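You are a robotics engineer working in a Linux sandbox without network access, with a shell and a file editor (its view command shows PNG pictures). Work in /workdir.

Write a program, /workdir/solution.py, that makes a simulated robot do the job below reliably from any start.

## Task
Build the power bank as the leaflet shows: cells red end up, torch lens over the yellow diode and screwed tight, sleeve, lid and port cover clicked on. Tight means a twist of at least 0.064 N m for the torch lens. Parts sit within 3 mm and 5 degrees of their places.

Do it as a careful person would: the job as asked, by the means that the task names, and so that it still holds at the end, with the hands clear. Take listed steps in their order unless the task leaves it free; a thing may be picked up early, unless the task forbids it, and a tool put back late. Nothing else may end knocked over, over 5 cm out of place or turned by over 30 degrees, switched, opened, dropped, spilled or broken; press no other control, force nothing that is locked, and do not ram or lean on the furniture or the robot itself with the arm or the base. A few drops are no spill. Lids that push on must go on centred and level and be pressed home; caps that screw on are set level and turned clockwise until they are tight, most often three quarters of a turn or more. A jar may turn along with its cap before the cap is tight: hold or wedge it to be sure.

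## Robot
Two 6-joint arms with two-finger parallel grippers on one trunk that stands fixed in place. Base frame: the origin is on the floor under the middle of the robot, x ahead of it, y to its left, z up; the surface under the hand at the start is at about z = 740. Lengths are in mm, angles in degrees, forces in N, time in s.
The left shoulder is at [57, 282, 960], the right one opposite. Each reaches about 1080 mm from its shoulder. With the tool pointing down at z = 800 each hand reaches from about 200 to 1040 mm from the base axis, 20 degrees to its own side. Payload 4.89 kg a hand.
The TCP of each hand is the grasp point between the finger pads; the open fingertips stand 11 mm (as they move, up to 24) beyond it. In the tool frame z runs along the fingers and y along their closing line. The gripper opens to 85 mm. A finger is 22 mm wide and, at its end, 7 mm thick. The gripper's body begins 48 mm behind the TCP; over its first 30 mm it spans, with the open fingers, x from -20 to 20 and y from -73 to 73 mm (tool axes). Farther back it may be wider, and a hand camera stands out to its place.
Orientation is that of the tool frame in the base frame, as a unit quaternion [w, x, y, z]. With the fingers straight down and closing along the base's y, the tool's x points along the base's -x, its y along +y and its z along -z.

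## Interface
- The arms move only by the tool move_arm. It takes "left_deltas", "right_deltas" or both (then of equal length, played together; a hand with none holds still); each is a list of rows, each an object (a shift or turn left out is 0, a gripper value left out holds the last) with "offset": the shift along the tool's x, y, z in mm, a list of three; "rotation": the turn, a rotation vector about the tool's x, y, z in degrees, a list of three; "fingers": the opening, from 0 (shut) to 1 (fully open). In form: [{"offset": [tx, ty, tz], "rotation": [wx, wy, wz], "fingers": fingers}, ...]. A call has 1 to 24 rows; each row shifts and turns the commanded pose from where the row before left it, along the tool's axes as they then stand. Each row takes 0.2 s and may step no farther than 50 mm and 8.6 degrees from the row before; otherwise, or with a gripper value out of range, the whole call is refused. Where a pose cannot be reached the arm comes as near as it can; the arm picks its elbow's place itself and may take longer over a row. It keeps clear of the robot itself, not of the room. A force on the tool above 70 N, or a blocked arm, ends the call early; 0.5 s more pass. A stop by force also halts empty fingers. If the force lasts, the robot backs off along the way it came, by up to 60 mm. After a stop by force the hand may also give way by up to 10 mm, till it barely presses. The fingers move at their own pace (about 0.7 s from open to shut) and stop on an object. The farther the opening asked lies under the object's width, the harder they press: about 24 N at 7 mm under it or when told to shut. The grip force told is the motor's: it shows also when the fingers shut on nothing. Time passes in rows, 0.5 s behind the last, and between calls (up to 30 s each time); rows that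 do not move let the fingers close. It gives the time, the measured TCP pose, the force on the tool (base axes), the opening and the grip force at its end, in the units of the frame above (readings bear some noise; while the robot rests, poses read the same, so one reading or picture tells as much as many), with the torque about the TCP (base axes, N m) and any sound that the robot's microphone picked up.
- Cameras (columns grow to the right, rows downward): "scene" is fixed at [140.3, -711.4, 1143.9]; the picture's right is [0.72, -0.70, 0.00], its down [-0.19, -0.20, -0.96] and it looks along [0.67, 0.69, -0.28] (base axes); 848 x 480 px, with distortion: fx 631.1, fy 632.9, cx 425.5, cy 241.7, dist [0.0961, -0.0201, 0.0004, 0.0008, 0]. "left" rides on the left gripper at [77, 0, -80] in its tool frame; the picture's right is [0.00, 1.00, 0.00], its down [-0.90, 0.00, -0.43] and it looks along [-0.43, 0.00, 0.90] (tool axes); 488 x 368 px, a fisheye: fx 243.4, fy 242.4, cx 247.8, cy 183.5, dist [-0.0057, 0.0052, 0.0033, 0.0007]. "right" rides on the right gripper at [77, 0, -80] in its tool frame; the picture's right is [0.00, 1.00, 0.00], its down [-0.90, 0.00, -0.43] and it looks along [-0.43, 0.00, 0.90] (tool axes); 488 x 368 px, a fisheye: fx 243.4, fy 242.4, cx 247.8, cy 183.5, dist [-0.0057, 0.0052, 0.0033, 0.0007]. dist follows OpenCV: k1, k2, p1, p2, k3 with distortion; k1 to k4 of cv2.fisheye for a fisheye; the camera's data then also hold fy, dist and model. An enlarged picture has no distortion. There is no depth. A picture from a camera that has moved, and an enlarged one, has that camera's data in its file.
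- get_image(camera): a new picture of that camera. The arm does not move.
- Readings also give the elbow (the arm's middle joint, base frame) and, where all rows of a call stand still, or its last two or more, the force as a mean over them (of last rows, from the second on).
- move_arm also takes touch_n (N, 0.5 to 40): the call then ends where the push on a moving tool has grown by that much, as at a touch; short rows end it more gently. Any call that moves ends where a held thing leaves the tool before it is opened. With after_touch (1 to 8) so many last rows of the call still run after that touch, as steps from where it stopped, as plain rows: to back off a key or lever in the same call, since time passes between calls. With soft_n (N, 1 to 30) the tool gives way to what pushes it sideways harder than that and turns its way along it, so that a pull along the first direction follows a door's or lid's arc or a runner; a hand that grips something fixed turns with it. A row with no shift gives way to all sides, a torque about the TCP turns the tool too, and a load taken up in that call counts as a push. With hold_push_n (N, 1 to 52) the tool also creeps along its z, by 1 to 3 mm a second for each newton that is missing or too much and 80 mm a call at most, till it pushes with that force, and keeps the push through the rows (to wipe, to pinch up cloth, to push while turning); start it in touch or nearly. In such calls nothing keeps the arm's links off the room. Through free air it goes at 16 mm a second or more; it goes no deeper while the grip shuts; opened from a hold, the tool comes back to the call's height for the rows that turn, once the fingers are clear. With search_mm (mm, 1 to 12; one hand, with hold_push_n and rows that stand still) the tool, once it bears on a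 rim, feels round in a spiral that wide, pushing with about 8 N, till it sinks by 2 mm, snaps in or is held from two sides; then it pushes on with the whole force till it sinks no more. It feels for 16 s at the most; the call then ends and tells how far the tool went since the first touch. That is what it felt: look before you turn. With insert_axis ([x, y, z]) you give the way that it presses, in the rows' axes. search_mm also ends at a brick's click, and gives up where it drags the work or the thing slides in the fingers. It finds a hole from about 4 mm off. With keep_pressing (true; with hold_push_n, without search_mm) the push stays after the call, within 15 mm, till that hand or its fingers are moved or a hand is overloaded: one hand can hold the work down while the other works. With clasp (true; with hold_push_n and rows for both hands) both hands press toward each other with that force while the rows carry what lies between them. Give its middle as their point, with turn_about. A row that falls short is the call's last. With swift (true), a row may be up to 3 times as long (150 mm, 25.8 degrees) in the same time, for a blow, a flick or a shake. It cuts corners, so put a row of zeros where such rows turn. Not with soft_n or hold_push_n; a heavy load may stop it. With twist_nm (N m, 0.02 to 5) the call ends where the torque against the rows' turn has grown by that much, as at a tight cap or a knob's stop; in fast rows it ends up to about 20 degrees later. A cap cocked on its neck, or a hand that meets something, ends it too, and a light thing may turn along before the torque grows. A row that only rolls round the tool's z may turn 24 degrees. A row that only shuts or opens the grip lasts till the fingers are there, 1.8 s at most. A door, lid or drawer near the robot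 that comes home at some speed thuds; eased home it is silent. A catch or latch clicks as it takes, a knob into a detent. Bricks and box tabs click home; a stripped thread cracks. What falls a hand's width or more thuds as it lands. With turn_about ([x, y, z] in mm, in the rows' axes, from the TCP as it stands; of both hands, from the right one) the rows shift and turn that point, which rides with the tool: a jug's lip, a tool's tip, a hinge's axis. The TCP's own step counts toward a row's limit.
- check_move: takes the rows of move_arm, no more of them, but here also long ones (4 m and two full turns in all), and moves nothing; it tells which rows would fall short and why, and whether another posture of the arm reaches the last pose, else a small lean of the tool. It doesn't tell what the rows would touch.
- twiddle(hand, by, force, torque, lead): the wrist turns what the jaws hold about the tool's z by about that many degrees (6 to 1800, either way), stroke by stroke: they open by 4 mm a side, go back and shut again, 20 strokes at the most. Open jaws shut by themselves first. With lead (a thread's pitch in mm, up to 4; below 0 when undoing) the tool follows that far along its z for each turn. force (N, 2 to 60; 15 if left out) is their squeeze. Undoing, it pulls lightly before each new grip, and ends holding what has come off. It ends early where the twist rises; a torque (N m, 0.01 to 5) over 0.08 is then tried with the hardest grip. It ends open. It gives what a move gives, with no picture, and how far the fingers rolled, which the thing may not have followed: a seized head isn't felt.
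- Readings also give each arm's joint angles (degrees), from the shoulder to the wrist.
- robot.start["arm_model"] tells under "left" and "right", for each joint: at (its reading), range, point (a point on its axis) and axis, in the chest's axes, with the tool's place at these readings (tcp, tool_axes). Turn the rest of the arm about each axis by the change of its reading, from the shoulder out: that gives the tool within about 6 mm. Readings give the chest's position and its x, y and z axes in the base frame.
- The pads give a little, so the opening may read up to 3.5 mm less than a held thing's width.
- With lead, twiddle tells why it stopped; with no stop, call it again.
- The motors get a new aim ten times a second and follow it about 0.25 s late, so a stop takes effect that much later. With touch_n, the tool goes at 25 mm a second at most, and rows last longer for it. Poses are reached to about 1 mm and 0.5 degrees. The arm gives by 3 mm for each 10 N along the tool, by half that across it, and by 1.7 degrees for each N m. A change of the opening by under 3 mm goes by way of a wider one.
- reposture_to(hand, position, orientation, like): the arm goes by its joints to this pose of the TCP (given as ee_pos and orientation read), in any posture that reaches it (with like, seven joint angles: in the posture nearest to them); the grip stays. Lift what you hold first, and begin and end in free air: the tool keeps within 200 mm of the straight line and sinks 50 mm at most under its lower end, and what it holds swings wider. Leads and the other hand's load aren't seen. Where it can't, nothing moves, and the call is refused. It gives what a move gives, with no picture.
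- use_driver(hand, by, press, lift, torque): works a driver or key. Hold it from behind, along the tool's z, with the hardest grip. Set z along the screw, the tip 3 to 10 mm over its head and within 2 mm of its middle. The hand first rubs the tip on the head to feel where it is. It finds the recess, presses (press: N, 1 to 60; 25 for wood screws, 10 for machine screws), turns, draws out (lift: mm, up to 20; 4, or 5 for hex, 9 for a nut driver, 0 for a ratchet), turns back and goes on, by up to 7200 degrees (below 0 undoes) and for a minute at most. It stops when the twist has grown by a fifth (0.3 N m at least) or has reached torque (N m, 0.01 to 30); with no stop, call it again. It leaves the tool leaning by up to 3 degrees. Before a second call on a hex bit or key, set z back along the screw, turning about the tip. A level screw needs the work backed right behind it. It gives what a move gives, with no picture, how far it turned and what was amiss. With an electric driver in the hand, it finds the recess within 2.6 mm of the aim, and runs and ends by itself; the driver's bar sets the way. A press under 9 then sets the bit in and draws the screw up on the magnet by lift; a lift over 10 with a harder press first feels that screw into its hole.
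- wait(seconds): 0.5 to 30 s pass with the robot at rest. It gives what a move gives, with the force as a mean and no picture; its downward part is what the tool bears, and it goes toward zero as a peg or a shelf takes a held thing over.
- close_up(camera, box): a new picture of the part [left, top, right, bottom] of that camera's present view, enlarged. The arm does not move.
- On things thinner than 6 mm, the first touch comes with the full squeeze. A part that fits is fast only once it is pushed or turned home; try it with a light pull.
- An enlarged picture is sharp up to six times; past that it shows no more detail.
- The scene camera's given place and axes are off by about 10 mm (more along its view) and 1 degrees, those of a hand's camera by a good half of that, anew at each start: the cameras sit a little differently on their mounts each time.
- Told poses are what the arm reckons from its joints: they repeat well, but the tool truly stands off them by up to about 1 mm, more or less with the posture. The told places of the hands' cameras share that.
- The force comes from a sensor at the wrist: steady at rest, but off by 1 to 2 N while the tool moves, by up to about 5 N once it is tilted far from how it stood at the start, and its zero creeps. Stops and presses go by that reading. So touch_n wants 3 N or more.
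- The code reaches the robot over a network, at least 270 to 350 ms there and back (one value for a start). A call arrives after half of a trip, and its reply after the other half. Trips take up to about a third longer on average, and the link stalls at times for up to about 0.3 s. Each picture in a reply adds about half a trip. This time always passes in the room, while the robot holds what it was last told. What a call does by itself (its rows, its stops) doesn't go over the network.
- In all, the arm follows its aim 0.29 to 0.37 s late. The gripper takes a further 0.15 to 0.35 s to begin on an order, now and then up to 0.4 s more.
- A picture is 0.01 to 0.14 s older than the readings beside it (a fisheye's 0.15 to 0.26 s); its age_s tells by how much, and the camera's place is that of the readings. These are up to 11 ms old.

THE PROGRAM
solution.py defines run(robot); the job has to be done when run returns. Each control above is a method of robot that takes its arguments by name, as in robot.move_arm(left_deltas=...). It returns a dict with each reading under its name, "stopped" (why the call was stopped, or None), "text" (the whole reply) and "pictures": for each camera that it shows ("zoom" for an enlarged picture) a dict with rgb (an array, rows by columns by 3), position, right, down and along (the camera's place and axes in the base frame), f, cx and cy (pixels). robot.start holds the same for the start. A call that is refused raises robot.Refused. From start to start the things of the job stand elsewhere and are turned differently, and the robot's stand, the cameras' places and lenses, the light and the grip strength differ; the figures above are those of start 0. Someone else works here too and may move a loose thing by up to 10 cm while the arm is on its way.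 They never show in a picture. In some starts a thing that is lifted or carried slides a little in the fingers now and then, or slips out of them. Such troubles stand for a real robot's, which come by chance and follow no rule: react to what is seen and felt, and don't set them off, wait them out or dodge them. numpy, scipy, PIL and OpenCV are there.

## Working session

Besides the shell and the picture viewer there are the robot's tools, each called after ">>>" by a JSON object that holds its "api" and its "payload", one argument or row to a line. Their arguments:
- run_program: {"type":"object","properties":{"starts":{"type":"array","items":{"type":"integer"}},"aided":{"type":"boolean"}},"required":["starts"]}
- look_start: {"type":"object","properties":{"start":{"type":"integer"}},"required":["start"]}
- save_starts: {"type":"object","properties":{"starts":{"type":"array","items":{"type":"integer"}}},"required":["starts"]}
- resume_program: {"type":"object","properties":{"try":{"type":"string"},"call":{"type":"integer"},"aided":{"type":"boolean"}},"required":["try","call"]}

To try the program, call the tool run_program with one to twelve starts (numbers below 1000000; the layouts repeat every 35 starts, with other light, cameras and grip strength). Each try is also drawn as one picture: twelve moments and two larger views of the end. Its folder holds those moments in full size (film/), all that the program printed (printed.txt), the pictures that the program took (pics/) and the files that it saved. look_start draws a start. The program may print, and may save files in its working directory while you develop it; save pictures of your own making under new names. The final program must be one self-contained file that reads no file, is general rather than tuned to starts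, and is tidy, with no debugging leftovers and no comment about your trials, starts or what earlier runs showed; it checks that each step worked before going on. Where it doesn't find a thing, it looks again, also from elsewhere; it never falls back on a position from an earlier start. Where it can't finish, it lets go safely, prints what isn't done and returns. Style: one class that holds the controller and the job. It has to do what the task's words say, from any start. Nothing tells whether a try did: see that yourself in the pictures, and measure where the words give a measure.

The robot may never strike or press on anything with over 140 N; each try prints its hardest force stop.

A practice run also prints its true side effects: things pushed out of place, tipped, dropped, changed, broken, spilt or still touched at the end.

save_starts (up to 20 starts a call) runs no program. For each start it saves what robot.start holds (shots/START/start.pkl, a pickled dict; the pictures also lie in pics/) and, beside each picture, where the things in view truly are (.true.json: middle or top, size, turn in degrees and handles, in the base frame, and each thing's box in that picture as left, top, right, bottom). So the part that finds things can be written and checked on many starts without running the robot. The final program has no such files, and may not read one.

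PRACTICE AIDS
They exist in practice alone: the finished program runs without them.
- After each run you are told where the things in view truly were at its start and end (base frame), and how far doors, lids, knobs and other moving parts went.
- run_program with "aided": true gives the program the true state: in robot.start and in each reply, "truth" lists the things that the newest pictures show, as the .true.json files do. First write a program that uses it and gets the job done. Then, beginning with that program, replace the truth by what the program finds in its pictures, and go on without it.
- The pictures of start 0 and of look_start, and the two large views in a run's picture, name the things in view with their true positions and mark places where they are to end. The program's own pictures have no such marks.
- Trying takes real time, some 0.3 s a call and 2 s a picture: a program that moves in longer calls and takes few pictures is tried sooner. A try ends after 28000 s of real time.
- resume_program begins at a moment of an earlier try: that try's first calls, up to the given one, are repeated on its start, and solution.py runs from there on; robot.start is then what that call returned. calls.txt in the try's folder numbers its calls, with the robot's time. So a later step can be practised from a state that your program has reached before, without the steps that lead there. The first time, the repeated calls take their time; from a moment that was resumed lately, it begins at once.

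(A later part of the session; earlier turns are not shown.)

```bash
cd /workdir; cat src/e_*
```

```text
# The job: width across the fingers, heights of the fingertips over the part's underside in order of
# preference, shifts of the grip along the part, and the steepest tilt of the hand for fitting it

GRIPS = {name: Record(width=width, tips=tips, shifts=shifts, steepest=steepest)
         for name, width, tips, shifts, steepest in (
    ("minus plate", 42.8, (-2.5, 0.4), (0, -15, 15, -28, 28), 24),
    ("deep holder", 46, (14, 20), (0, -15, 15, -30, 30), 24),
    ("cell", 18, (49,), (0,), 24),
    ("shallow holder", 46, (3, 5.5, 7.5), (0, -15, 15, -30, 30), 24),
    ("plus plate", 42.8, (-2.5, 0.4), (0, -15, 15, -28, 28), 24),
    ("circuit board", 36, (-2.5, 0.4), (0, -15, 15, -28, 28), 24),
    ("sleeve", 52, (54,), (0, -15, 15, -30, 30), 16),
    ("lid", 52, (6.5,), (0, -15, 15, -30, 30), 16),
    ("torch lens", 25, (3,), (0,), 0),
    ("port cover", 12, (4.2,), (0,), 16),
)}


def step(name, on, z, lead, x=0.0, y=0.0, yaw=0.0, ledge=-np.inf, falls=False, clicks=0.0):
    """A part's place over the mat, centred on the part that it goes on.

    lead is how far it slides in, ledge how high over that place the fingertips have to stop,
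    falls whether it drops the rest of the way, and clicks the hardest push for its catch.
    """
    return Record(name=name, on=KINDS[on] if isinstance(on, str) else on, offset=rigid(x, y, z, yaw), lead=lead, ledge=ledge, falls=falls, clicks=clicks)


STEPS = [step("minus plate", "jig", 4, 0, ledge=7.5, falls=True),
         step("deep holder", "jig", 6, 4),
         *[step("cell", deep_holder(count), 6, 12, x, y, ledge=67, falls=True) for count, (x, y) in enumerate(BORES)],
         step("shallow holder", "cell pack", 61.5, 9.5),
         step("plus plate", "shallow holder", 73, 6, ledge=0),
         step("circuit board", "plus plate", 75, 4, ledge=0),
         step("sleeve", "circuit board", 10, 68, clicks=20),
         step("lid", "sleeve", 79.5, 5, clicks=24),
         step("torch lens", "lid", 93.5, 7, NECK),
         step("port cover", "lid", 93.5, 3, PORTS, yaw=90, clicks=11)]
LEVELS = {"jig": 0.0, "cell pack": 6.0, **{step.name: step.offset[2, 3] for step in STEPS}}
FEELING = [(0, 0), (1, 0), (-1, 0), (0, 1), (0, -1), (1.5, 1.5), (-1.5, 1.5), (-1.5, -1.5), (1.5, -1.5)]
THREAD_LENGTH, THREAD_PITCH = 2.8, 1.0

# The bench around the jig, with x away from the robot and z from the mat up

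TABLE_HEIGHT, MAT = 740.0, Record(xs=(-158, 116), ys=(-364, 350), thickness=8.0)
FLOOR = np.vstack([block((-500, 600), (-900, 900), (-60, -MAT.thickness)), block(MAT.xs, MAT.ys, (-30, 0))])
RACKS = np.vstack([slab(30, 212, 0, 20, x, 216) for x in (-120, -60)])
LEAFLET = posed(rigid(156, 33, -MAT.thickness, pitch=-50.5), block((0, 345), (-212, 212), (-6, 0)))
FURNITURE = np.vstack([LEAFLET, block((165, 375), (-179, 245), (-8, 0)), block((112, 130), (-358, -282), (0, 58)),
                       block((-220, 30), (-700, -389), (-8, 44)), block((-195, 5), (-680, -415), (0, 140)),
                       block((25, 310), (-700, -398), (-8, 15)),
                       block((-120, 180), (366, 600), (-8, 44)), block((-95, 155), (395, 580), (0, 110))])
SEARCH_ROUNDS = [[(x, y) for y in (-290, -100) for x in (-185, 25)] + [(x, y) for y in (90, 280) for x in (-185, 25)],
                 [(x, y) for y in (-320, -170, 0, 170, 300) for x in (-90, 140)],
                 [(x, y) for y in (-380, -200, 0, 200, 380) for x in (-280, -100, 80, 230)]]
PUT_DOWN_SPOTS = [(x, y) for x in (-235, -300) for y in (0, 130, -130, 260, -260)]

CRUISE_HEIGHT = 82.0
GOOD_SCORE = 0.75
LENS_TORQUE = 0.1
ATTEMPTS = 8


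def same_poses(kind, pose):
    """All poses in which a part would look the same."""
    return [pose @ rigid(yaw=yaw) for yaw in range(0, 360, kind.period or 15)]


def nearest(poses, wanted):
    return max(poses, key=lambda pose: np.trace(pose[:3, :3].T @ wanted[:3, :3]))


def size_of(kind):
    return norm(kind.solids[:, 12:15].max(0))


def misfit(kind, pose, place):
    """How far, at the worst, a part's middle line stands beside and above its place, and how it is turned."""
    error = inv(place) @ nearest(same_poses(kind, pose), place)
    half = kind.solids[:, 12:14].max(0)
    corners = np.array([(x * half[0], y * half[1], 0) for x in (-1, 1) for y in (-1, 1)])
    return Record(beside=norm(carried(error, kind.height / 2 * UP)[:2]), above=abs(carried(error, corners)[:, 2]).max(),
                  turn=norm(turn_between(np.eye(4), error)) if kind.period else slant(error[:3, 2]))


def grasps(kind, steepest):
    """Poses of the tool in a part's frame, the handiest first."""
    grip, found = GRIPS[kind.name], []
    for tilt, shift, (rank, tip), spare, yaw in itertools.product(
            range(-48, 49, 8), grip.shifts, enumerate(grip.tips), (16, 8), (0, 180) if kind.period == 360 else (0,)):
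        if abs(tilt) <= steepest:
            tool = (rigid(shift, 0, tip + 11 * abs(np.sin(np.radians(tilt))), yaw) @ FINGERS_DOWN
                    @ rigid(pitch=tilt) @ rigid(z=-finger_length(grip.width)))
            cost = abs(tilt) / 2.5 + abs(shift) / 3 + 3 * rank + (16 - spare) / 2
            found.append(Record(tool=tool, opening=grip.width + spare, tip=tip, cost=cost))
    return sorted(found, key=lambda grasp: grasp.cost)
```

```bash
cd /workdir; sed -n 1,290p src/f_class.py
```

```text
class PowerBankBuilder:
    """Moves the arms, keeps track of the parts and builds the power bank.

    InterruptedError ends one attempt at a step; RuntimeError ends the job.
    """

    def __init__(self, robot):
        self.robot, self.reading = robot, robot.start
        self.arms = [self.make_arm(name, side) for name, side in (("right", -1), ("left", 1))]
        self.bench = rigid(z=TABLE_HEIGHT + MAT.thickness)
        self.fixtures = posed(self.bench, FLOOR)
        self.parts, self.sounds = [], []
        self.jig = self.stack = self.stack_view = self.last_seen = None
        self.steps_done = 0

    def make_arm(self, name, side):
        picture = self.reading["pictures"][name]
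        arm = Record(name=name, side=side, mount=np.eye(4), load=None, tare=np.zeros(3), lens=picture,
                     base=np.add(self.reading["chest position"], self.reading["arm_model"][name]["point"][0]))
        arm.aim = self.tool_pose(arm)
        arm.camera = inv(arm.aim) @ frame(picture["position"], np.array([picture[k] for k in ("right", "down", "along")]).T)
        arm.home = rigid(*(arm.base + (400, -20 * side, 60))) @ FINGERS_DOWN
        return arm

    # Readings and motion

    def call(self, control, **arguments):
        self.reading = getattr(self.robot, control)(**arguments)
        self.sounds.append(str(self.reading.get("heard", "")))

    def heard(self, sound, since):
        return any(sound in text for text in self.sounds[since:])

    def tool_pose(self, arm):
        w, x, y, z = self.reading[f"{arm.name}_orientation"]
        return frame(self.reading[f"{arm.name}_ee_pos"], Rotation.from_quat([x, y, z, w]).as_matrix())

    def opening(self, arm):
        return self.reading[f"{arm.name}_grip_width"]

    def force(self, arm):
        return self.reading[f"{arm.name}_wrist_force"] - arm.tare

    def twist(self, arm):
        return self.reading[f"{arm.name}_ft_torque"][2]

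    def move(self, arm, route, step=45.0, rest=1, **options):
        """Follows a route and rests at its end; tells whether nothing stopped the hand."""
        rows, reached = rows_through(arm.aim, route, step)
        rows += [{"offset": [0, 0, 0]}] * rest
        track = np.array([arm.aim, *reached])
        for first in range(0, len(rows), 24):
            self.call("move_arm", **{f"{arm.name}_deltas": rows[first:first + 24]}, **options)
            stopped = self.reading["stopped"] or any("out of reach" in key for key in self.reading)
            if stopped:
                break
        actual = self.tool_pose(arm)
        if not stopped:
            arm.aim = track[-1]
            if options or rest < 3 and abs(self.force(arm)[2]) < 3:
                error = np.r_[0.3 * (inv(arm.aim) @ actual)[:3, 3], 0.2 * turn_between(arm.aim, actual)]
                arm.aim = arm.aim @ nudge(error)
        elif "as was asked" in self.reading["text"]:
            row = np.argmin(norm((track[1:, :3, 3] + track[:-1, :3, 3]) / 2 - actual[:3, 3], axis=1))
            way = unit(track[row + 1, :3, 3] - track[row, :3, 3])
            arm.aim = shifted(track[row + 1], way * (way @ (actual[:3, 3] - track[row + 1, :3, 3])))
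        else:
            arm.aim = actual
        self.check_load(arm)
        return not stopped

    def grip(self, arm, opening):
        self.call("move_arm", **{f"{arm.name}_deltas": [{"fingers": min(opening / 85, 1.0)}]})

    def check_load(self, arm):
        part = arm.load
        if part and self.opening(arm) < GRIPS[part.kind.name].width - 3:
            part.pose, arm.load = self.tool_pose(arm) @ part.hold, None
            raise InterruptedError(f"the {part.kind.name} left the fingers")

    def obstacles(self, without=None):
        held = [arm.load for arm in self.arms] + [without]
        return np.vstack([self.fixtures] + [posed(part.pose, part.kind.solids) for part in self.parts
                                            if not any(part is other for other in held)])

    def moving_solids(self, arm, opening=None):
        openings = [self.opening(arm), opening or self.opening(arm)]
        hand = hand_solids(max(openings), min(openings))
        return np.vstack([hand, posed(arm.load.hold, arm.load.kind.solids)]) if arm.load else hand

    def aloft(self, arm, pose, moving):
        """The pose, raised until the moving solids are at cruising height and clear of everything."""
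        obstacles = self.obstacles()
        pose = shifted(pose, UP * max(0, self.bench[2, 3] + CRUISE_HEIGHT - lowest(posed(pose, moving))))
        for _ in range(80):
            if clearance(posed(within_reach(arm, pose), moving), obstacles) > 12:
                break
            pose = shifted(pose, 4 * UP)
        return within_reach(arm, pose)

    def travel(self, arm, pose, opening=None):
        """Rises, sets the fingers and goes over everything to a pose, or to the nearest free one above it."""
        for other in self.arms:
            if other is not arm and pose is not arm.home and norm(other.aim[:3, 3] - other.home[:3, 3]) > 30:
                self.travel(other, other.home)
        moving = self.moving_solids(arm, opening)
        way_up = column(arm, arm.aim, self.aloft(arm, arm.aim, moving)[2, 3] - arm.aim[2, 3])[-2::-1]
        fingers = [opening] if opening and abs(opening - self.opening(arm)) > 2 else []
        crossing = [self.aloft(arm, passed, moving) for passed in between(arm, way_up[-1], self.aloft(arm, pose, moving))]
        order = np.arange(len(crossing))
        heights = np.array([passed[2, 3] for passed in crossing])
        rises = (heights - 15 * np.maximum(abs(order[:, None] - order) - 1, 0)).max(1) - heights
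        ramps = [within_reach(arm, shifted(passed, rise * UP)) for passed, rise in zip(crossing, rises)]
        if not self.move(arm, way_up + fingers + ramps + crossing[-1:]):
            raise InterruptedError(f"the {arm.name} arm was stopped on its way")

    def lower(self, arm, pose, step=5.0, touch=5.0, near=2.0):
        """Feels its way down to a pose; tells whether it came that near before it bore on something."""
        for _ in range(8):
            if self.move(arm, column(arm, pose, max(arm.aim[2, 3] - pose[2, 3], 0)), step, rest=0, touch_n=touch):
                return True
            touched = self.tool_pose(arm)[2, 3]
            if touched < pose[2, 3] + near:
                return True
            self.move(arm, [shifted(arm.aim, -2.5 * UP)], rest=2)
            if touched - self.tool_pose(arm)[2, 3] < 1.2:
                break
        self.ease(arm, 2)
        return False

    def ease(self, arm, pull=0.0):
        """Takes the push off the tool, or pulls it up by some millimetres."""
        self.move(arm, [shifted(arm.aim, UP * (self.tool_pose(arm)[2, 3] - arm.aim[2, 3] + pull))], step=2, rest=3)

    # Looking

    def look(self, arm, point, radius):
        """A close-up of the room within a radius of a point."""
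        tool, lens = self.tool_pose(arm), arm.lens
        ray = carried(inv(tool @ arm.camera), point)
        middle = (lens["cx"], lens["cy"]) + lens["f"] * np.arccos(unit(ray)[2]) * unit(ray[:2])
        size, half = np.array(lens["rgb"].shape[1::-1]), max(lens["f"] * np.arctan(radius / norm(ray)), 32)
        middle = np.clip(middle, half / 2, size - half / 2)
        box = np.r_[np.maximum(middle - half, 0), np.minimum(middle + half, size)]
        picture = self.robot.close_up(camera=arm.name, box=[int(edge) for edge in box])["pictures"]["zoom"]
        view = make_view(picture, arm.mount, posed(tool, np.vstack([finger_solids(self.opening(arm)), PALM])))
        view.arm, view.tool = arm, tool
        return view

    def visit(self, arm, point, distance, radius, turn=0.0, tilt=-5.0, ahead=20.0):
        """Brings the camera to that distance from a point, which it sees that far ahead of the tool's axis."""
        axes = rigid(yaw=heading(point - arm.base) + turn) @ FINGERS_DOWN @ rigid(pitch=tilt)
        sight = distance * rigid(pitch=-ahead)[:3, 2]
        self.travel(arm, shifted(axes, point - carried(axes, arm.camera[:3, 3] + sight)), 85)
        return self.look(arm, point, radius)

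    def nearest_arm(self, point):
        return min(self.arms, key=lambda arm: norm(point - arm.base))

    def ground(self, point):
        x, y, _ = carried(inv(self.bench), point)
        on_mat = MAT.xs[0] < x < MAT.xs[1] and MAT.ys[0] < y < MAT.ys[1]
        return self.bench[2, 3] - (0 if on_mat else MAT.thickness)

    def settle(self, view, kind, model, pose, others):
        """Fits a loose part; one that is about level on the table, the mat or its strips is put there exactly."""
        small = not kind.period or size_of(kind) < 30
        lean = 0.1 if small else 5
        fit = fit_model([view], model, pose, [10, 10, 2 if small else 6, lean, lean, 10 if kind.period else 0.01], others)
        top, ground = carried(fit.pose, kind.height * UP), self.ground(fit.pose[:3, 3])
        level = min([ground, ground + 8] if kind.height < 3 else [ground], key=lambda z: abs(z - fit.pose[2, 3]))
        if abs(level - fit.pose[2, 3]) > (12 if small else 5) or slant(fit.pose[:3, 2]) > 7:
            return fit
        sight = view.camera[:3, 3] - top
        x, y, _ = top + sight * (level + kind.height - top[2]) / sight[2]
        resting = fit_model([view], model, rigid(x, y, level, heading(fit.pose[:3, 0])),
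                            [3, 3, 0.1 if small else 0.5, 0.05, 0.05, 3 if kind.period else 0.01], others, reaches=(1.5, 1, 0.7))
        return resting if resting.score > fit.score - 0.1 else fit

    def detect(self, view, kind, guess, radius, others, count=3):
        """Loose parts of a kind that a picture shows near the guess, the surest first."""
        fits = [self.settle(view, kind, model, pose, others) for model in kind.looks
                for pose in propose(view, model, guess, radius, np.arange(0, kind.period or 1, 4), count)]
        return sorted((fit for fit in fits if fit.score > GOOD_SCORE), key=merit, reverse=True)

    def measure(self, view, kind, guess, spread, others, radius=6):
        """The pose of a part that is known to be near the guess, or None if the picture does not show it there."""
        spread = np.multiply(spread, [1, 1, 1, 1, 1, 1 if kind.period else 0.001])
        fits = [fit_model([view], model, pose, spread, others) for model in kind.looks
                for pose in [guess, *propose(view, model, guess, radius, (-4, 0, 4) if kind.period else (0,), 1)]]
        best = max(fits, key=merit)
        return best.pose if best.score > GOOD_SCORE else None

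    def find_jig(self):
        arm, kind = self.arms[0], KINDS["jig"]
        for x, y in itertools.product((880, 760, 1000), (-40, 130, -210)):
            guess = rigid(x, y, self.bench[2, 3])
            view = self.visit(arm, guess[:3, 3], 380, 200)
            for fit in self.detect(view, kind, guess, 160, self.fixtures):
                self.jig = Record(kind=kind, pose=fit.pose, fitted=True)
                self.parts.append(self.jig)
                return
        raise RuntimeError("the jig was not found")

    def calibrate(self, arm):
        """Finds how the camera really sits on the hand from several views of the jig."""
        jig, model = self.jig, self.jig.kind.looks[0]
        sides = ((0, 0, 25), (45, 15, 38), (80, -12, 15), (20, -25, 5), (-45, 15, 38), (-80, -12, 15), (-20, -25, 5))
        views = [self.visit(arm, jig.pose[:3, 3], 210, 90, *side) for side in sides]
        sightings = [(view, self.measure(view, jig.kind, jig.pose, [10, 10, 10, 2, 2, 3], self.fixtures, 30)) for view in views]
        sightings = [(view, pose) for view, pose in sightings if pose is not None]
        if len(sightings) < 4:
            raise RuntimeError(f"the {arm.name} camera does not see the jig")
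        corners = np.array([(x, y, 0) for x in (-65, 65) for y in (-33, 33)])
        start = rigid(*jig.pose[:2, 3], self.bench[2, 3], heading(jig.pose[:3, 0]))

        def mismatch(change):
            true = carried(start @ nudge(change[:6]), corners)
            gaps = [carried(view.camera @ nudge(change[6:]) @ inv(view.camera) @ pose, corners) - true for view, pose in sightings]
            return np.r_[np.ravel(gaps), change / (20, 20, 0.3, 0.01, 0.01, 5, 8, 8, 8, 1, 1, 1)]

        change = least_squares(mismatch, np.zeros(12)).x
        for view in views:
            view.camera = view.camera @ nudge(change[6:])
        fit = fit_model(views, model, start @ nudge(change[:6]), [5, 5, 0.3, 0.05, 0.05, 2], self.fixtures,
                        [5, 5, 5, 1, 1, 1], reaches=(3, 2, 1.5, 1, 1, 0.7, 0.7, 0.7))
        if fit.score < GOOD_SCORE:
            raise RuntimeError(f"the {arm.name} camera could not be calibrated")
        arm.mount = arm.mount @ nudge(change[6:]) @ fit.mount
        self.bench = rigid(*fit.pose[:2, 3], self.bench[2, 3], heading(fit.pose[:3, 0]) % 180 - 90)
        self.stack = jig.pose = self.bench @ rigid(yaw=-90)
        self.fixtures = posed(self.bench, np.vstack([FLOOR, RACKS, FURNITURE]))

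    def missing(self, name):
        return sum(step.name == name for step in STEPS) - sum(part.kind.name == name for part in self.parts)

    def forget(self, part):
        self.parts = [other for other in self.parts if other is not part]

    def add_sightings(self, views):
        """Takes up those of the missing parts that the views show, the large ones first."""
        for kind in sorted((KINDS[name] for name in GRIPS if self.missing(name)), key=size_of, reverse=True):
            others = self.obstacles()
            fits = [fit for view in views
                    for fit in self.detect(view, kind, view.middle, 160, others, 14 if kind.name == "cell" else 3)]
            for fit in sorted(fits, key=merit, reverse=True):
                taken = np.vstack([posed(self.bench, FURNITURE)] + [posed(p.pose, p.kind.solids) for p in self.parts])
                if self.missing(kind.name) and clearance(posed(fit.pose, kind.solids), taken) > -0.8 * min(kind.height, 6):
                    self.parts.append(Record(kind=kind, pose=fit.pose, fitted=False))

    def survey(self, near=None):
        """Looks over the bench, round by round and each time from other sides, until no part is missing."""
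        local = [] if near is None else [[carried(inv(self.bench), near)[:2]]] * 3
        for number, points in enumerate(local + SEARCH_ROUNDS):
            if not any(self.missing(name) for name in GRIPS):
                return
            views = []
            for x, y in points:
                middle = self.bench @ rigid(x, y)
                arm = self.nearest_arm(middle[:3, 3])
                views.append(self.visit(arm, middle[:3, 3], 330, 165, turn=(0, 50, -50)[number % 3]))
                views[-1].middle = middle
            self.add_sightings(views)

    # Planning

    def easiest(self, arm, tools, solids, obstacles, like=None):
        """The cost and the pose of that tool pose to which the arm comes down most easily."""
        ranked, best = [], (np.inf, None)
        for tool in tools:
            joints = posture(arm, tool)
            if joints.slack >= 4 and abs(joints.roll) < 160 and joints.height > -60 and slant(-tool[:3, 2]) < 55:
                rolling = abs(joints.roll) + (0 if like is None else abs(joints.roll - posture(arm, like).roll))
                ranked.append((rolling / 60 + max(15 - joints.slack, 0) / 5 + norm(tool[:3, 3] - arm.base) / 100, tool))
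        for cost, tool in sorted(ranked, key=lambda entry: entry[0]):
            if cost < best[0]:
                gap = min(clearance(posed(pose, solids), obstacles, 8) for pose in column(arm, tool, 75))
                cost += 3 * max(3 - gap, 0) + (8 - gap) / 3 if gap > 0.2 else np.inf
                best = (cost, tool) if cost < best[0] else best
        return best

    def way_to_pick(self, arm, part, grasp, poses, like=None):
        solids = hand_solids(grasp.opening, GRIPS[part.kind.name].width)
        return self.easiest(arm, [pose @ grasp.tool for pose in poses], solids, self.obstacles(part), like)

    def way_to_place(self, arm, part, hold, places):
        return self.easiest(arm, [place @ inv(hold) for place in places], HAND_BODY, self.obstacles(part), arm.aim)

    def plan(self, part, places, steepest):
        """The handiest arm and grasp to bring a part to one of the places, or None."""
```

```bash
cd /workdir; sed -n 290,540p src/f_class.py
```

```text
        """The handiest arm and grasp to bring a part to one of the places, or None."""
        best = Record(cost=np.inf)
        for grasp, arm in itertools.product(grasps(part.kind, steepest), self.arms):
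            cost = grasp.cost + 2 * (not self.stack_view or self.stack_view.arm is not arm)
            if cost + 12 < best.cost:
                place_cost, place = self.way_to_place(arm, part, inv(grasp.tool), places)
                if cost + place_cost + 6 < best.cost:
                    pick_cost, pick = self.way_to_pick(arm, part, grasp, same_poses(part.kind, part.pose), place)
                    if cost + place_cost + pick_cost < best.cost:
                        best = Record(cost=cost + place_cost + pick_cost, part=part, arm=arm, grasp=grasp, pick=pick, place=place)
        return best if best.cost < np.inf else None

    def free_places(self, part):
        """Where a part can be stood on the table with room for the fingers around it."""
        others = np.vstack([posed(other.pose, other.kind.solids) for other in self.parts if other is not part])
        spots = [self.bench @ rigid(x, y, -MAT.thickness) for x, y in PUT_DOWN_SPOTS]
        return [spot @ rigid(yaw=yaw) for spot in spots for yaw in range(0, 360, 30)
                if clearance(posed(spot, post(2 * size_of(part.kind) + 30, 0, 80)), others) > 0]

    # Handling

    def pick(self, plan):
        """Looks at the part once more from above and takes it."""
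        arm, part, grasp = plan.arm, plan.part, plan.grasp
        kind, width = part.kind, GRIPS[part.kind.name].width
        self.travel(arm, plan.pick, grasp.opening)
        view = self.look(arm, carried(part.pose, kind.height / 2 * UP), size_of(kind) + 18)
        fits = self.detect(view, kind, part.pose, 12, self.obstacles(part), 2)
        if not fits:
            self.lose(part, "was not where it had been seen")
        part.pose = nearest(same_poses(kind, fits[0].pose), plan.pick @ inv(grasp.tool))
        _, tool = self.way_to_pick(arm, part, grasp, [part.pose])
        if tool is None:
            raise InterruptedError(f"the {kind.name} needs another grasp")
        if not self.lower(arm, tool):
            self.lose(part, "could not be reached")
        self.grip(arm, 0)
        if abs(self.opening(arm) - width) > 3:
            self.let_go(arm, max(grasp.opening, self.opening(arm) + 8))
            self.lose(part, "was not caught")
        arm.load, part.hold = part, inv(grasp.tool)

    def lose(self, part, reason):
        self.forget(part)
        self.last_seen = part.pose[:3, 3]
        raise InterruptedError(f"the {part.kind.name} {reason}")

    def let_go(self, arm, opening):
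        if arm.load:
            arm.load.pose, arm.load = self.tool_pose(arm) @ arm.load.hold, None
        self.move(arm, [opening, *column(arm, arm.aim, 30)[:1]], step=10, rest=0)

    def measure_hold(self, arm):
        """Looks how the part lies in the fingers; tells whether it could be seen."""
        part, tool = arm.load, self.tool_pose(arm)
        guess, others = tool @ part.hold, self.obstacles()
        view = self.look(arm, carried(guess, part.kind.height / 2 * UP), size_of(part.kind) + 12)
        pose = self.measure(view, part.kind, guess, [3, 0.5, 1, 0.5, 3, 1], others, 10)
        if pose is not None:
            part.hold = inv(tool) @ pose
        return pose is not None

    def put_aside(self, arm):
        """Stands the held part on a free place of the table."""
        part = arm.load
        places = self.free_places(part)
        _, tool = self.way_to_place(arm, part, part.hold, places)
        if tool is None:
            raise RuntimeError(f"there is no room to put the {part.kind.name} down")
        place = tool @ part.hold
        self.travel(arm, tool)
        self.measure_hold(arm)
        tool = place @ inv(part.hold)
        self.lower(arm, shifted(tool, 10 * UP))
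        self.lower(arm, shifted(tool, -4 * UP), 1.5, 3, near=30)
        self.let_go(arm, GRIPS[part.kind.name].width + 14)
        part.pose = place

    def sight_stack(self, step, plan):
        """Measures the part that the next one goes on, with the hand turned as it will be for fitting it."""
        arm, kind, view = plan.arm, step.on, self.stack_view
        guess = self.stack @ rigid(z=LEVELS[kind.name])
        top = carried(guess, kind.height * UP)
        fresh = view and view.arm is arm and norm(turn_between(view.tool, plan.place)) < 45
        for turn in (None, 40, -40):
            if turn:
                view = self.visit(arm, top, 190, 85, turn)
            elif not fresh:
                self.travel(arm, shifted(plan.place, 60 * UP), 85)
                view = self.stack_view = self.look(arm, top, 85)
            pose = self.measure(view, kind, guess, [2, 2, 0.7, 0.3, 0.3, 1], grown(self.obstacles(), -1), 4)
            if pose is not None:
                self.stack = rigid(*pose[:2, 3], self.bench[2, 3], heading(pose[:3, 0]))
                return
        self.stack_view = None
        raise InterruptedError(f"the {kind.name} was not seen in its place")

    def insert(self, arm, step, place):
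        """Slides the held part into its place, feeling around where it catches."""
        part = arm.load
        if not self.measure_hold(arm):
            raise InterruptedError(f"the {step.name} was not seen in the fingers")
        _, tool = self.way_to_place(arm, part, part.hold, [place])
        if tool is None:
            raise InterruptedError(f"the {step.name} lies badly in the fingers")
        tips = lowest(posed(tool, finger_solids(self.opening(arm))))
        tool = shifted(tool, UP * max(place[2, 3] + step.ledge - tips, 0))
        entry = shifted(tool, UP * (step.lead + 3))
        self.move(arm, column(arm, entry, max(arm.aim[2, 3] - entry[2, 3], 0)), step=15, rest=3)
        arm.tare = arm.tare + self.force(arm)
        beyond = 0 if step.falls else 3
        play = 2 + (THREAD_LENGTH if step.name == "torch lens" else 3 if step.clicks else 0)
        for x, y in FEELING:
            if self.lower(arm, shifted(tool, (x, y, -beyond)), 3 if step.lead > 20 else 2, 3, beyond + play):
                return
        raise InterruptedError(f"the {step.name} did not go in")

    def click_home(self, arm, step, since):
        """Presses until the catch takes, giving way sideways, and tries it with a light pull."""
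        for _ in range(20):
            force = self.force(arm)
            if self.heard("snap", since) or force[2] > step.clicks:
                break
            self.move(arm, [shifted(arm.aim, (0.1 * force[0], 0.1 * force[1], -1.5))], rest=3)
        self.ease(arm)
        resting = arm.aim
        self.ease(arm, 3.5)
        holds = self.force(arm)[2] < -3
        self.move(arm, [resting], step=2, rest=2)
        if not holds:
            raise InterruptedError(f"the {step.name} did not click")

    def screw_on(self, arm):
        """Runs the lens down its thread and tightens it to the measured twist."""
        part, rolled = arm.load, 0.0
        part.pose, arm.load = self.tool_pose(arm) @ part.hold, None
        for _ in range(5):
            self.call("twiddle", hand=arm.name, by=500, torque=0.08, lead=THREAD_PITCH, force=8)
            rolled += self.reading["fingers rolled"]
            if self.reading["stopped"]:
                break
        arm.aim = self.tool_pose(arm)
        self.move(arm, [arm.aim @ rigid(yaw=-60 - posture(arm, arm.aim).roll)], rest=6)
        slack = self.twist(arm)
        self.grip(arm, GRIPS[part.kind.name].width - 5.5)
        twists = []
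        for _ in range(30):
            self.move(arm, [arm.aim @ rigid(yaw=3)], rest=5)
            twists.append(self.twist(arm) - slack)
            if min(twists[-2:]) > LENS_TORQUE:
                return
        self.let_go(arm, 40)
        raise InterruptedError("the torch lens did not get tight")

    def confirm(self, arm, step, part, place):
        """Looks whether the part sits in its place."""
        kind, top = part.kind, carried(self.stack, (place[2, 3] - self.stack[2, 3] + part.kind.height) * UP)
        self.travel(arm, shifted(arm.aim, 35 * UP), 85)
        view = self.stack_view = self.look(arm, top, 85)
        for turn in (40, -40, None):
            pose = self.measure(view, kind, place, [2, 2, 2, 2, 2, 2] if kind.period else [2, 2, 0.5, 0.1, 0.1, 1], grown(self.obstacles(part), -1))
            if pose is not None:
                error = misfit(kind, pose, place)
                part.pose = pose
                if error.beside < 2.7 and error.above < 2.7 and error.turn < 4:
                    part.fitted = True
                    return
            if turn:
                view = self.visit(arm, top, 190, 85, turn)
        if pose is None:
            self.lose(part, "was not seen in its place")
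        raise InterruptedError(f"the {step.name} does not sit right")

    # The job

    def attempt(self, step):
        kind = KINDS[step.name]
        loose = [part for part in self.parts if part.kind is kind and not part.fitted]
        if not loose:
            raise RuntimeError(f"the {step.name} was not found")
        loose.sort(key=lambda part: norm(part.pose[:3, 3] - self.stack[:3, 3]))
        places = same_poses(kind, self.stack @ step.offset)
        plan = next(filter(None, (self.plan(part, places, GRIPS[step.name].steepest) for part in loose)), None)
        if not plan:
            plan = next(filter(None, (self.plan(part, self.free_places(part), 48) for part in loose)), None)
            if not plan:
                raise RuntimeError(f"the {step.name} cannot be gripped where it lies")
            self.pick(plan)
            self.put_aside(plan.arm)
            return False
        arm, part = plan.arm, plan.part
        self.sight_stack(step, plan)
        self.pick(plan)
        place = nearest(same_poses(kind, self.stack @ step.offset), plan.place @ part.hold)
        self.travel(arm, place @ inv(part.hold))
        since, self.stack_view = len(self.sounds), None
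        self.insert(arm, step, place)
        if step.clicks:
            self.click_home(arm, step, since)
        if step.name == "torch lens":
            self.screw_on(arm)
        self.let_go(arm, GRIPS[step.name].width + 12)
        part.pose = place
        self.confirm(arm, step, part, place)
        return True

    def carry_out(self, step):
        for _ in range(ATTEMPTS):
            try:
                for arm in self.arms:
                    if arm.load:
                        self.put_aside(arm)
                self.survey(self.last_seen)
                if self.attempt(step):
                    return
            except InterruptedError as trouble:
                print(f"Trying again: {trouble}.")
        raise RuntimeError(f"the {step.name} could not be fitted")

    def prepare(self):
        for arm in self.arms:
            self.travel(arm, arm.home)
        self.find_jig()
        for arm in self.arms:
            self.calibrate(arm)

    def withdraw(self):
        for arm in self.arms:
            if arm.load:
                self.put_aside(arm)
        for arm in self.arms:
            self.travel(arm, arm.home)

    def build(self):
        try:
            if self.stack is None:
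                self.prepare()
            for step in STEPS[self.steps_done:]:
                self.carry_out(step)
                self.steps_done += 1
            print("The power bank is built.")
        except (RuntimeError, InterruptedError) as trouble:
            print(f"Stopped: {trouble}. Not done: {', '.join(step.name for step in STEPS[self.steps_done:])}.")
        self.withdraw()


def run(robot):
    PowerBankBuilder(robot).build()
```

```bash
cd /workdir; cat dev/tv.py; cat dev/fv.py; cat tmp/t7.py; nproc; free -g; ls runs | tail -5; ls runs/027*; ls runs/027*/states
```

```text
import sys,pickle,time,glob,os
sys.path.insert(0,'/workdir'); sys.path.insert(0,'/workdir/dev')
from ef import grid
import core
from core import *
np.set_printoptions(suppress=True,linewidth=200,precision=2)
NONE=slab(1,1,0,1)
def desc(T):
    return f"{T[:3,3]} yaw {heading(T[:3,0]):.1f} tilt {slant(T[:3,2]):.1f}"
def draw(view,model,pose,rgb,others=NONE,k=1):
    seen=find_edges(view,model,pose,.7,others); im=cv2.resize(np.ascontiguousarray(rgb[...,::-1]),None,fx=k,fy=k)
    ok=seen.found&(abs(seen.offsets)<0.3+0.6*seen.pixel)
    for u,v,o in zip(pixels(view,seen.points),seen.visible,ok):
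        if abs(u).max()<5000: cv2.circle(im,tuple(int(a) for a in ((u+.5)*k-.5)*16),20,(255,255,0) if o else (255,0,255) if v else (128,128,128),-1,cv2.LINE_AA,4)
    return im
def M(e,h=0): return Record(edges=e,solids=NONE-np.r_[0,0,999,[0]*13],height=h,play=.3)
def dims(V,model,x,pose,free,others=NONE,dof=(0,1,5),solids=None):
    x=np.array(x,float); mk=lambda y:(M(model(*y)) if solids is None else Record(edges=model(*y),solids=solids,play=.3))
    for it in range(6):
        J=[];R=[]
        for v in V:
            s=find_edges(v,mk(x),pose,1.5 if it<2 else .8,others); cols=[]
            if not s.found.any(): continue
            for k in free:
                y=x.copy(); y[k]+=1e-3; s2=facing_edges(v,mk(y),pose); cols.append((((s2.points-s.points)*s.normals).sum(1)/1e-3)[s.found])
            J.append(np.c_[np.array(cols).T.reshape(s.found.sum(),-1),edge_slopes(s,pose)[:,dof]]); R.append(s.offsets[s.found])
        J=np.vstack(J);R=np.concatenate(R); d=robust_step(J,R,.3,np.ones(J.shape[1])*5,np.zeros(J.shape[1])); x[list(free)]+=d[:len(free)]; c=np.zeros(6); c[list(dof)]=d[len(free):]; pose=pose@nudge(c)
    print(x,desc(pose),'med',np.median(abs(R)).round(3),len(R)); return x,pose
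def rundir(n): return glob.glob(f'/workdir/runs/{int(n):03d}_*')[0]
def load(n):
    S=[]
    with open(rundir(n)+'/shots.stream','rb') as f:
        while True:
            try: z=pickle.load(f)
            except EOFError: return S
            z['rgb']=cv2.imdecode(z.pop('jpg'),cv2.IMREAD_COLOR); S.append(z)
def view_of(z,mount=None):
    return make_view(z,z['mount'] if mount is None else mount,posed(z['tool'],np.vstack([finger_solids(z['w']),PALM])))
def label(im,t,sz=None):
    im=np.ascontiguousarray(im)
    if sz: k=sz/max(im.shape[:2]); im=cv2.resize(im,None,fx=k,fy=k,interpolation=cv2.INTER_AREA)
    cv2.putText(im,t,(3,14),0,.5,(0,255,255),1); return im
def fits(n):
    F=[]
    with open(rundir(n)+'/fits.stream','rb') as f:
        while True:
            try: F.append(pickle.load(f))
            except EOFError: return F
if __name__=='__main__':
    S=load(sys.argv[1]); cols,sz=int(sys.argv[2]),int(sys.argv[3]); idx=[]
    for a in sys.argv[4:]:
        idx+=list(range(int(a.split('-')[0]),min(len(S),int(a.split('-')[-1])+1))) if a[0].isdigit() else [i for i,z in enumerate(S) if a in z['who']]
    grid([label(S[i]['rgb'][...,::-1],f"{i} {S[i]['hand'][0]} {S[i]['who'][-28:]}",sz) for i in idx],cols)
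"""python dev/fv.py RUN cols size filter... : draws fits (filter: kind substring or pic numbers)"""
from tv import *
S=load(sys.argv[1]); cols,sz=int(sys.argv[2]),int(sys.argv[3]); ims=[]
B=PowerBankBuilder.__new__(PowerBankBuilder)
for op,n,name,guess,sp,others,a,r in fits(sys.argv[1]):
    if op=='detect' and sp>100 and 'all' not in sys.argv: continue
    names=[x for x in sys.argv[4:] if not x[0].isdigit() and x!='all']; nums=[x for x in sys.argv[4:] if x[0].isdigit()]
    if names and not any(x in name for x in names): continue
    if nums and not any(int(x.split('-')[0])<=n<=int(x.split('-')[-1]) for x in nums): continue
    pose=(r[0] if r else None) if op=='detect' else r
    v=view_of(S[n]); m=KINDS[name].looks[0]
    f=fit_model([v],m,guess if pose is None else pose,[1,1,.5,.2,.2,.5] if pose is None else [.01]*6,others)
    ims.append(label(draw(v,m,f.pose,S[n]['rgb'],others),f"{n} {name} {'NONE' if pose is None else ''} {f.score:.2f} v{f.visible:.2f}",sz))
grid(ims,cols)
from t6 import *
import pickle
st=pickle.load(open('shots/0/start.pkl','rb'))
b=PowerBankBuilder(Record(start=st))
b.bench=rigid(865,-45,748); b.stack=b.bench@rigid(yaw=-90); b.fixtures=posed(b.bench,np.vstack([FLOOR,RACKS,FURNITURE])); b.parts=[Record(kind=KINDS['jig'],pose=b.stack,fitted=True)]
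V=new(range(15,23))
for v,(x,y) in zip(V,SEARCH_ROUNDS[0]): v.middle=b.bench@rigid(x,y)
t=time.time(); b.add_sightings(V); print(time.time()-t)
for p in b.parts: print(p.kind.name,desc(p.pose))
for step in STEPS:
    kind=KINDS[step.name]; loose=[p for p in b.parts if p.kind is kind and not p.fitted]
    if not loose: print('none',step.name); continue
    t=time.time(); part=loose[0]; p=b.plan(part,same_poses(kind,b.stack@step.offset),GRIPS[step.name].steepest)
    print(step.name,f'{time.time()-t:.1f}',p and f"{p.arm.name} cost {p.cost:.1f} grasp {p.grasp.tool[:3,3]} tilt {slant(-p.grasp.tool[:3,2]):.0f} open {p.grasp.opening} rolls {posture(p.arm,p.pick).roll:.0f} {posture(p.arm,p.place).roll:.0f}")
    part.pose=b.stack@step.offset; part.fitted=True
2
               total        used        free      shared  buff/cache   available
Mem:               3           0           3           0           0           3
Swap:              0           0           0
023_start0
024_start0
025_start0
026_start0
027_start0
calls.txt
film
film.png
fits.stream
log.txt
pics
printed.txt
shots.stream
solution.py
states
264.pkl
275.pkl
289.pkl
300.pkl
311.pkl
353.pkl
371.pkl
385.pkl
411.pkl
437.pkl
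450.pkl
463.pkl
476.pkl
489.pkl
502.pkl
515.pkl
528.pkl
```

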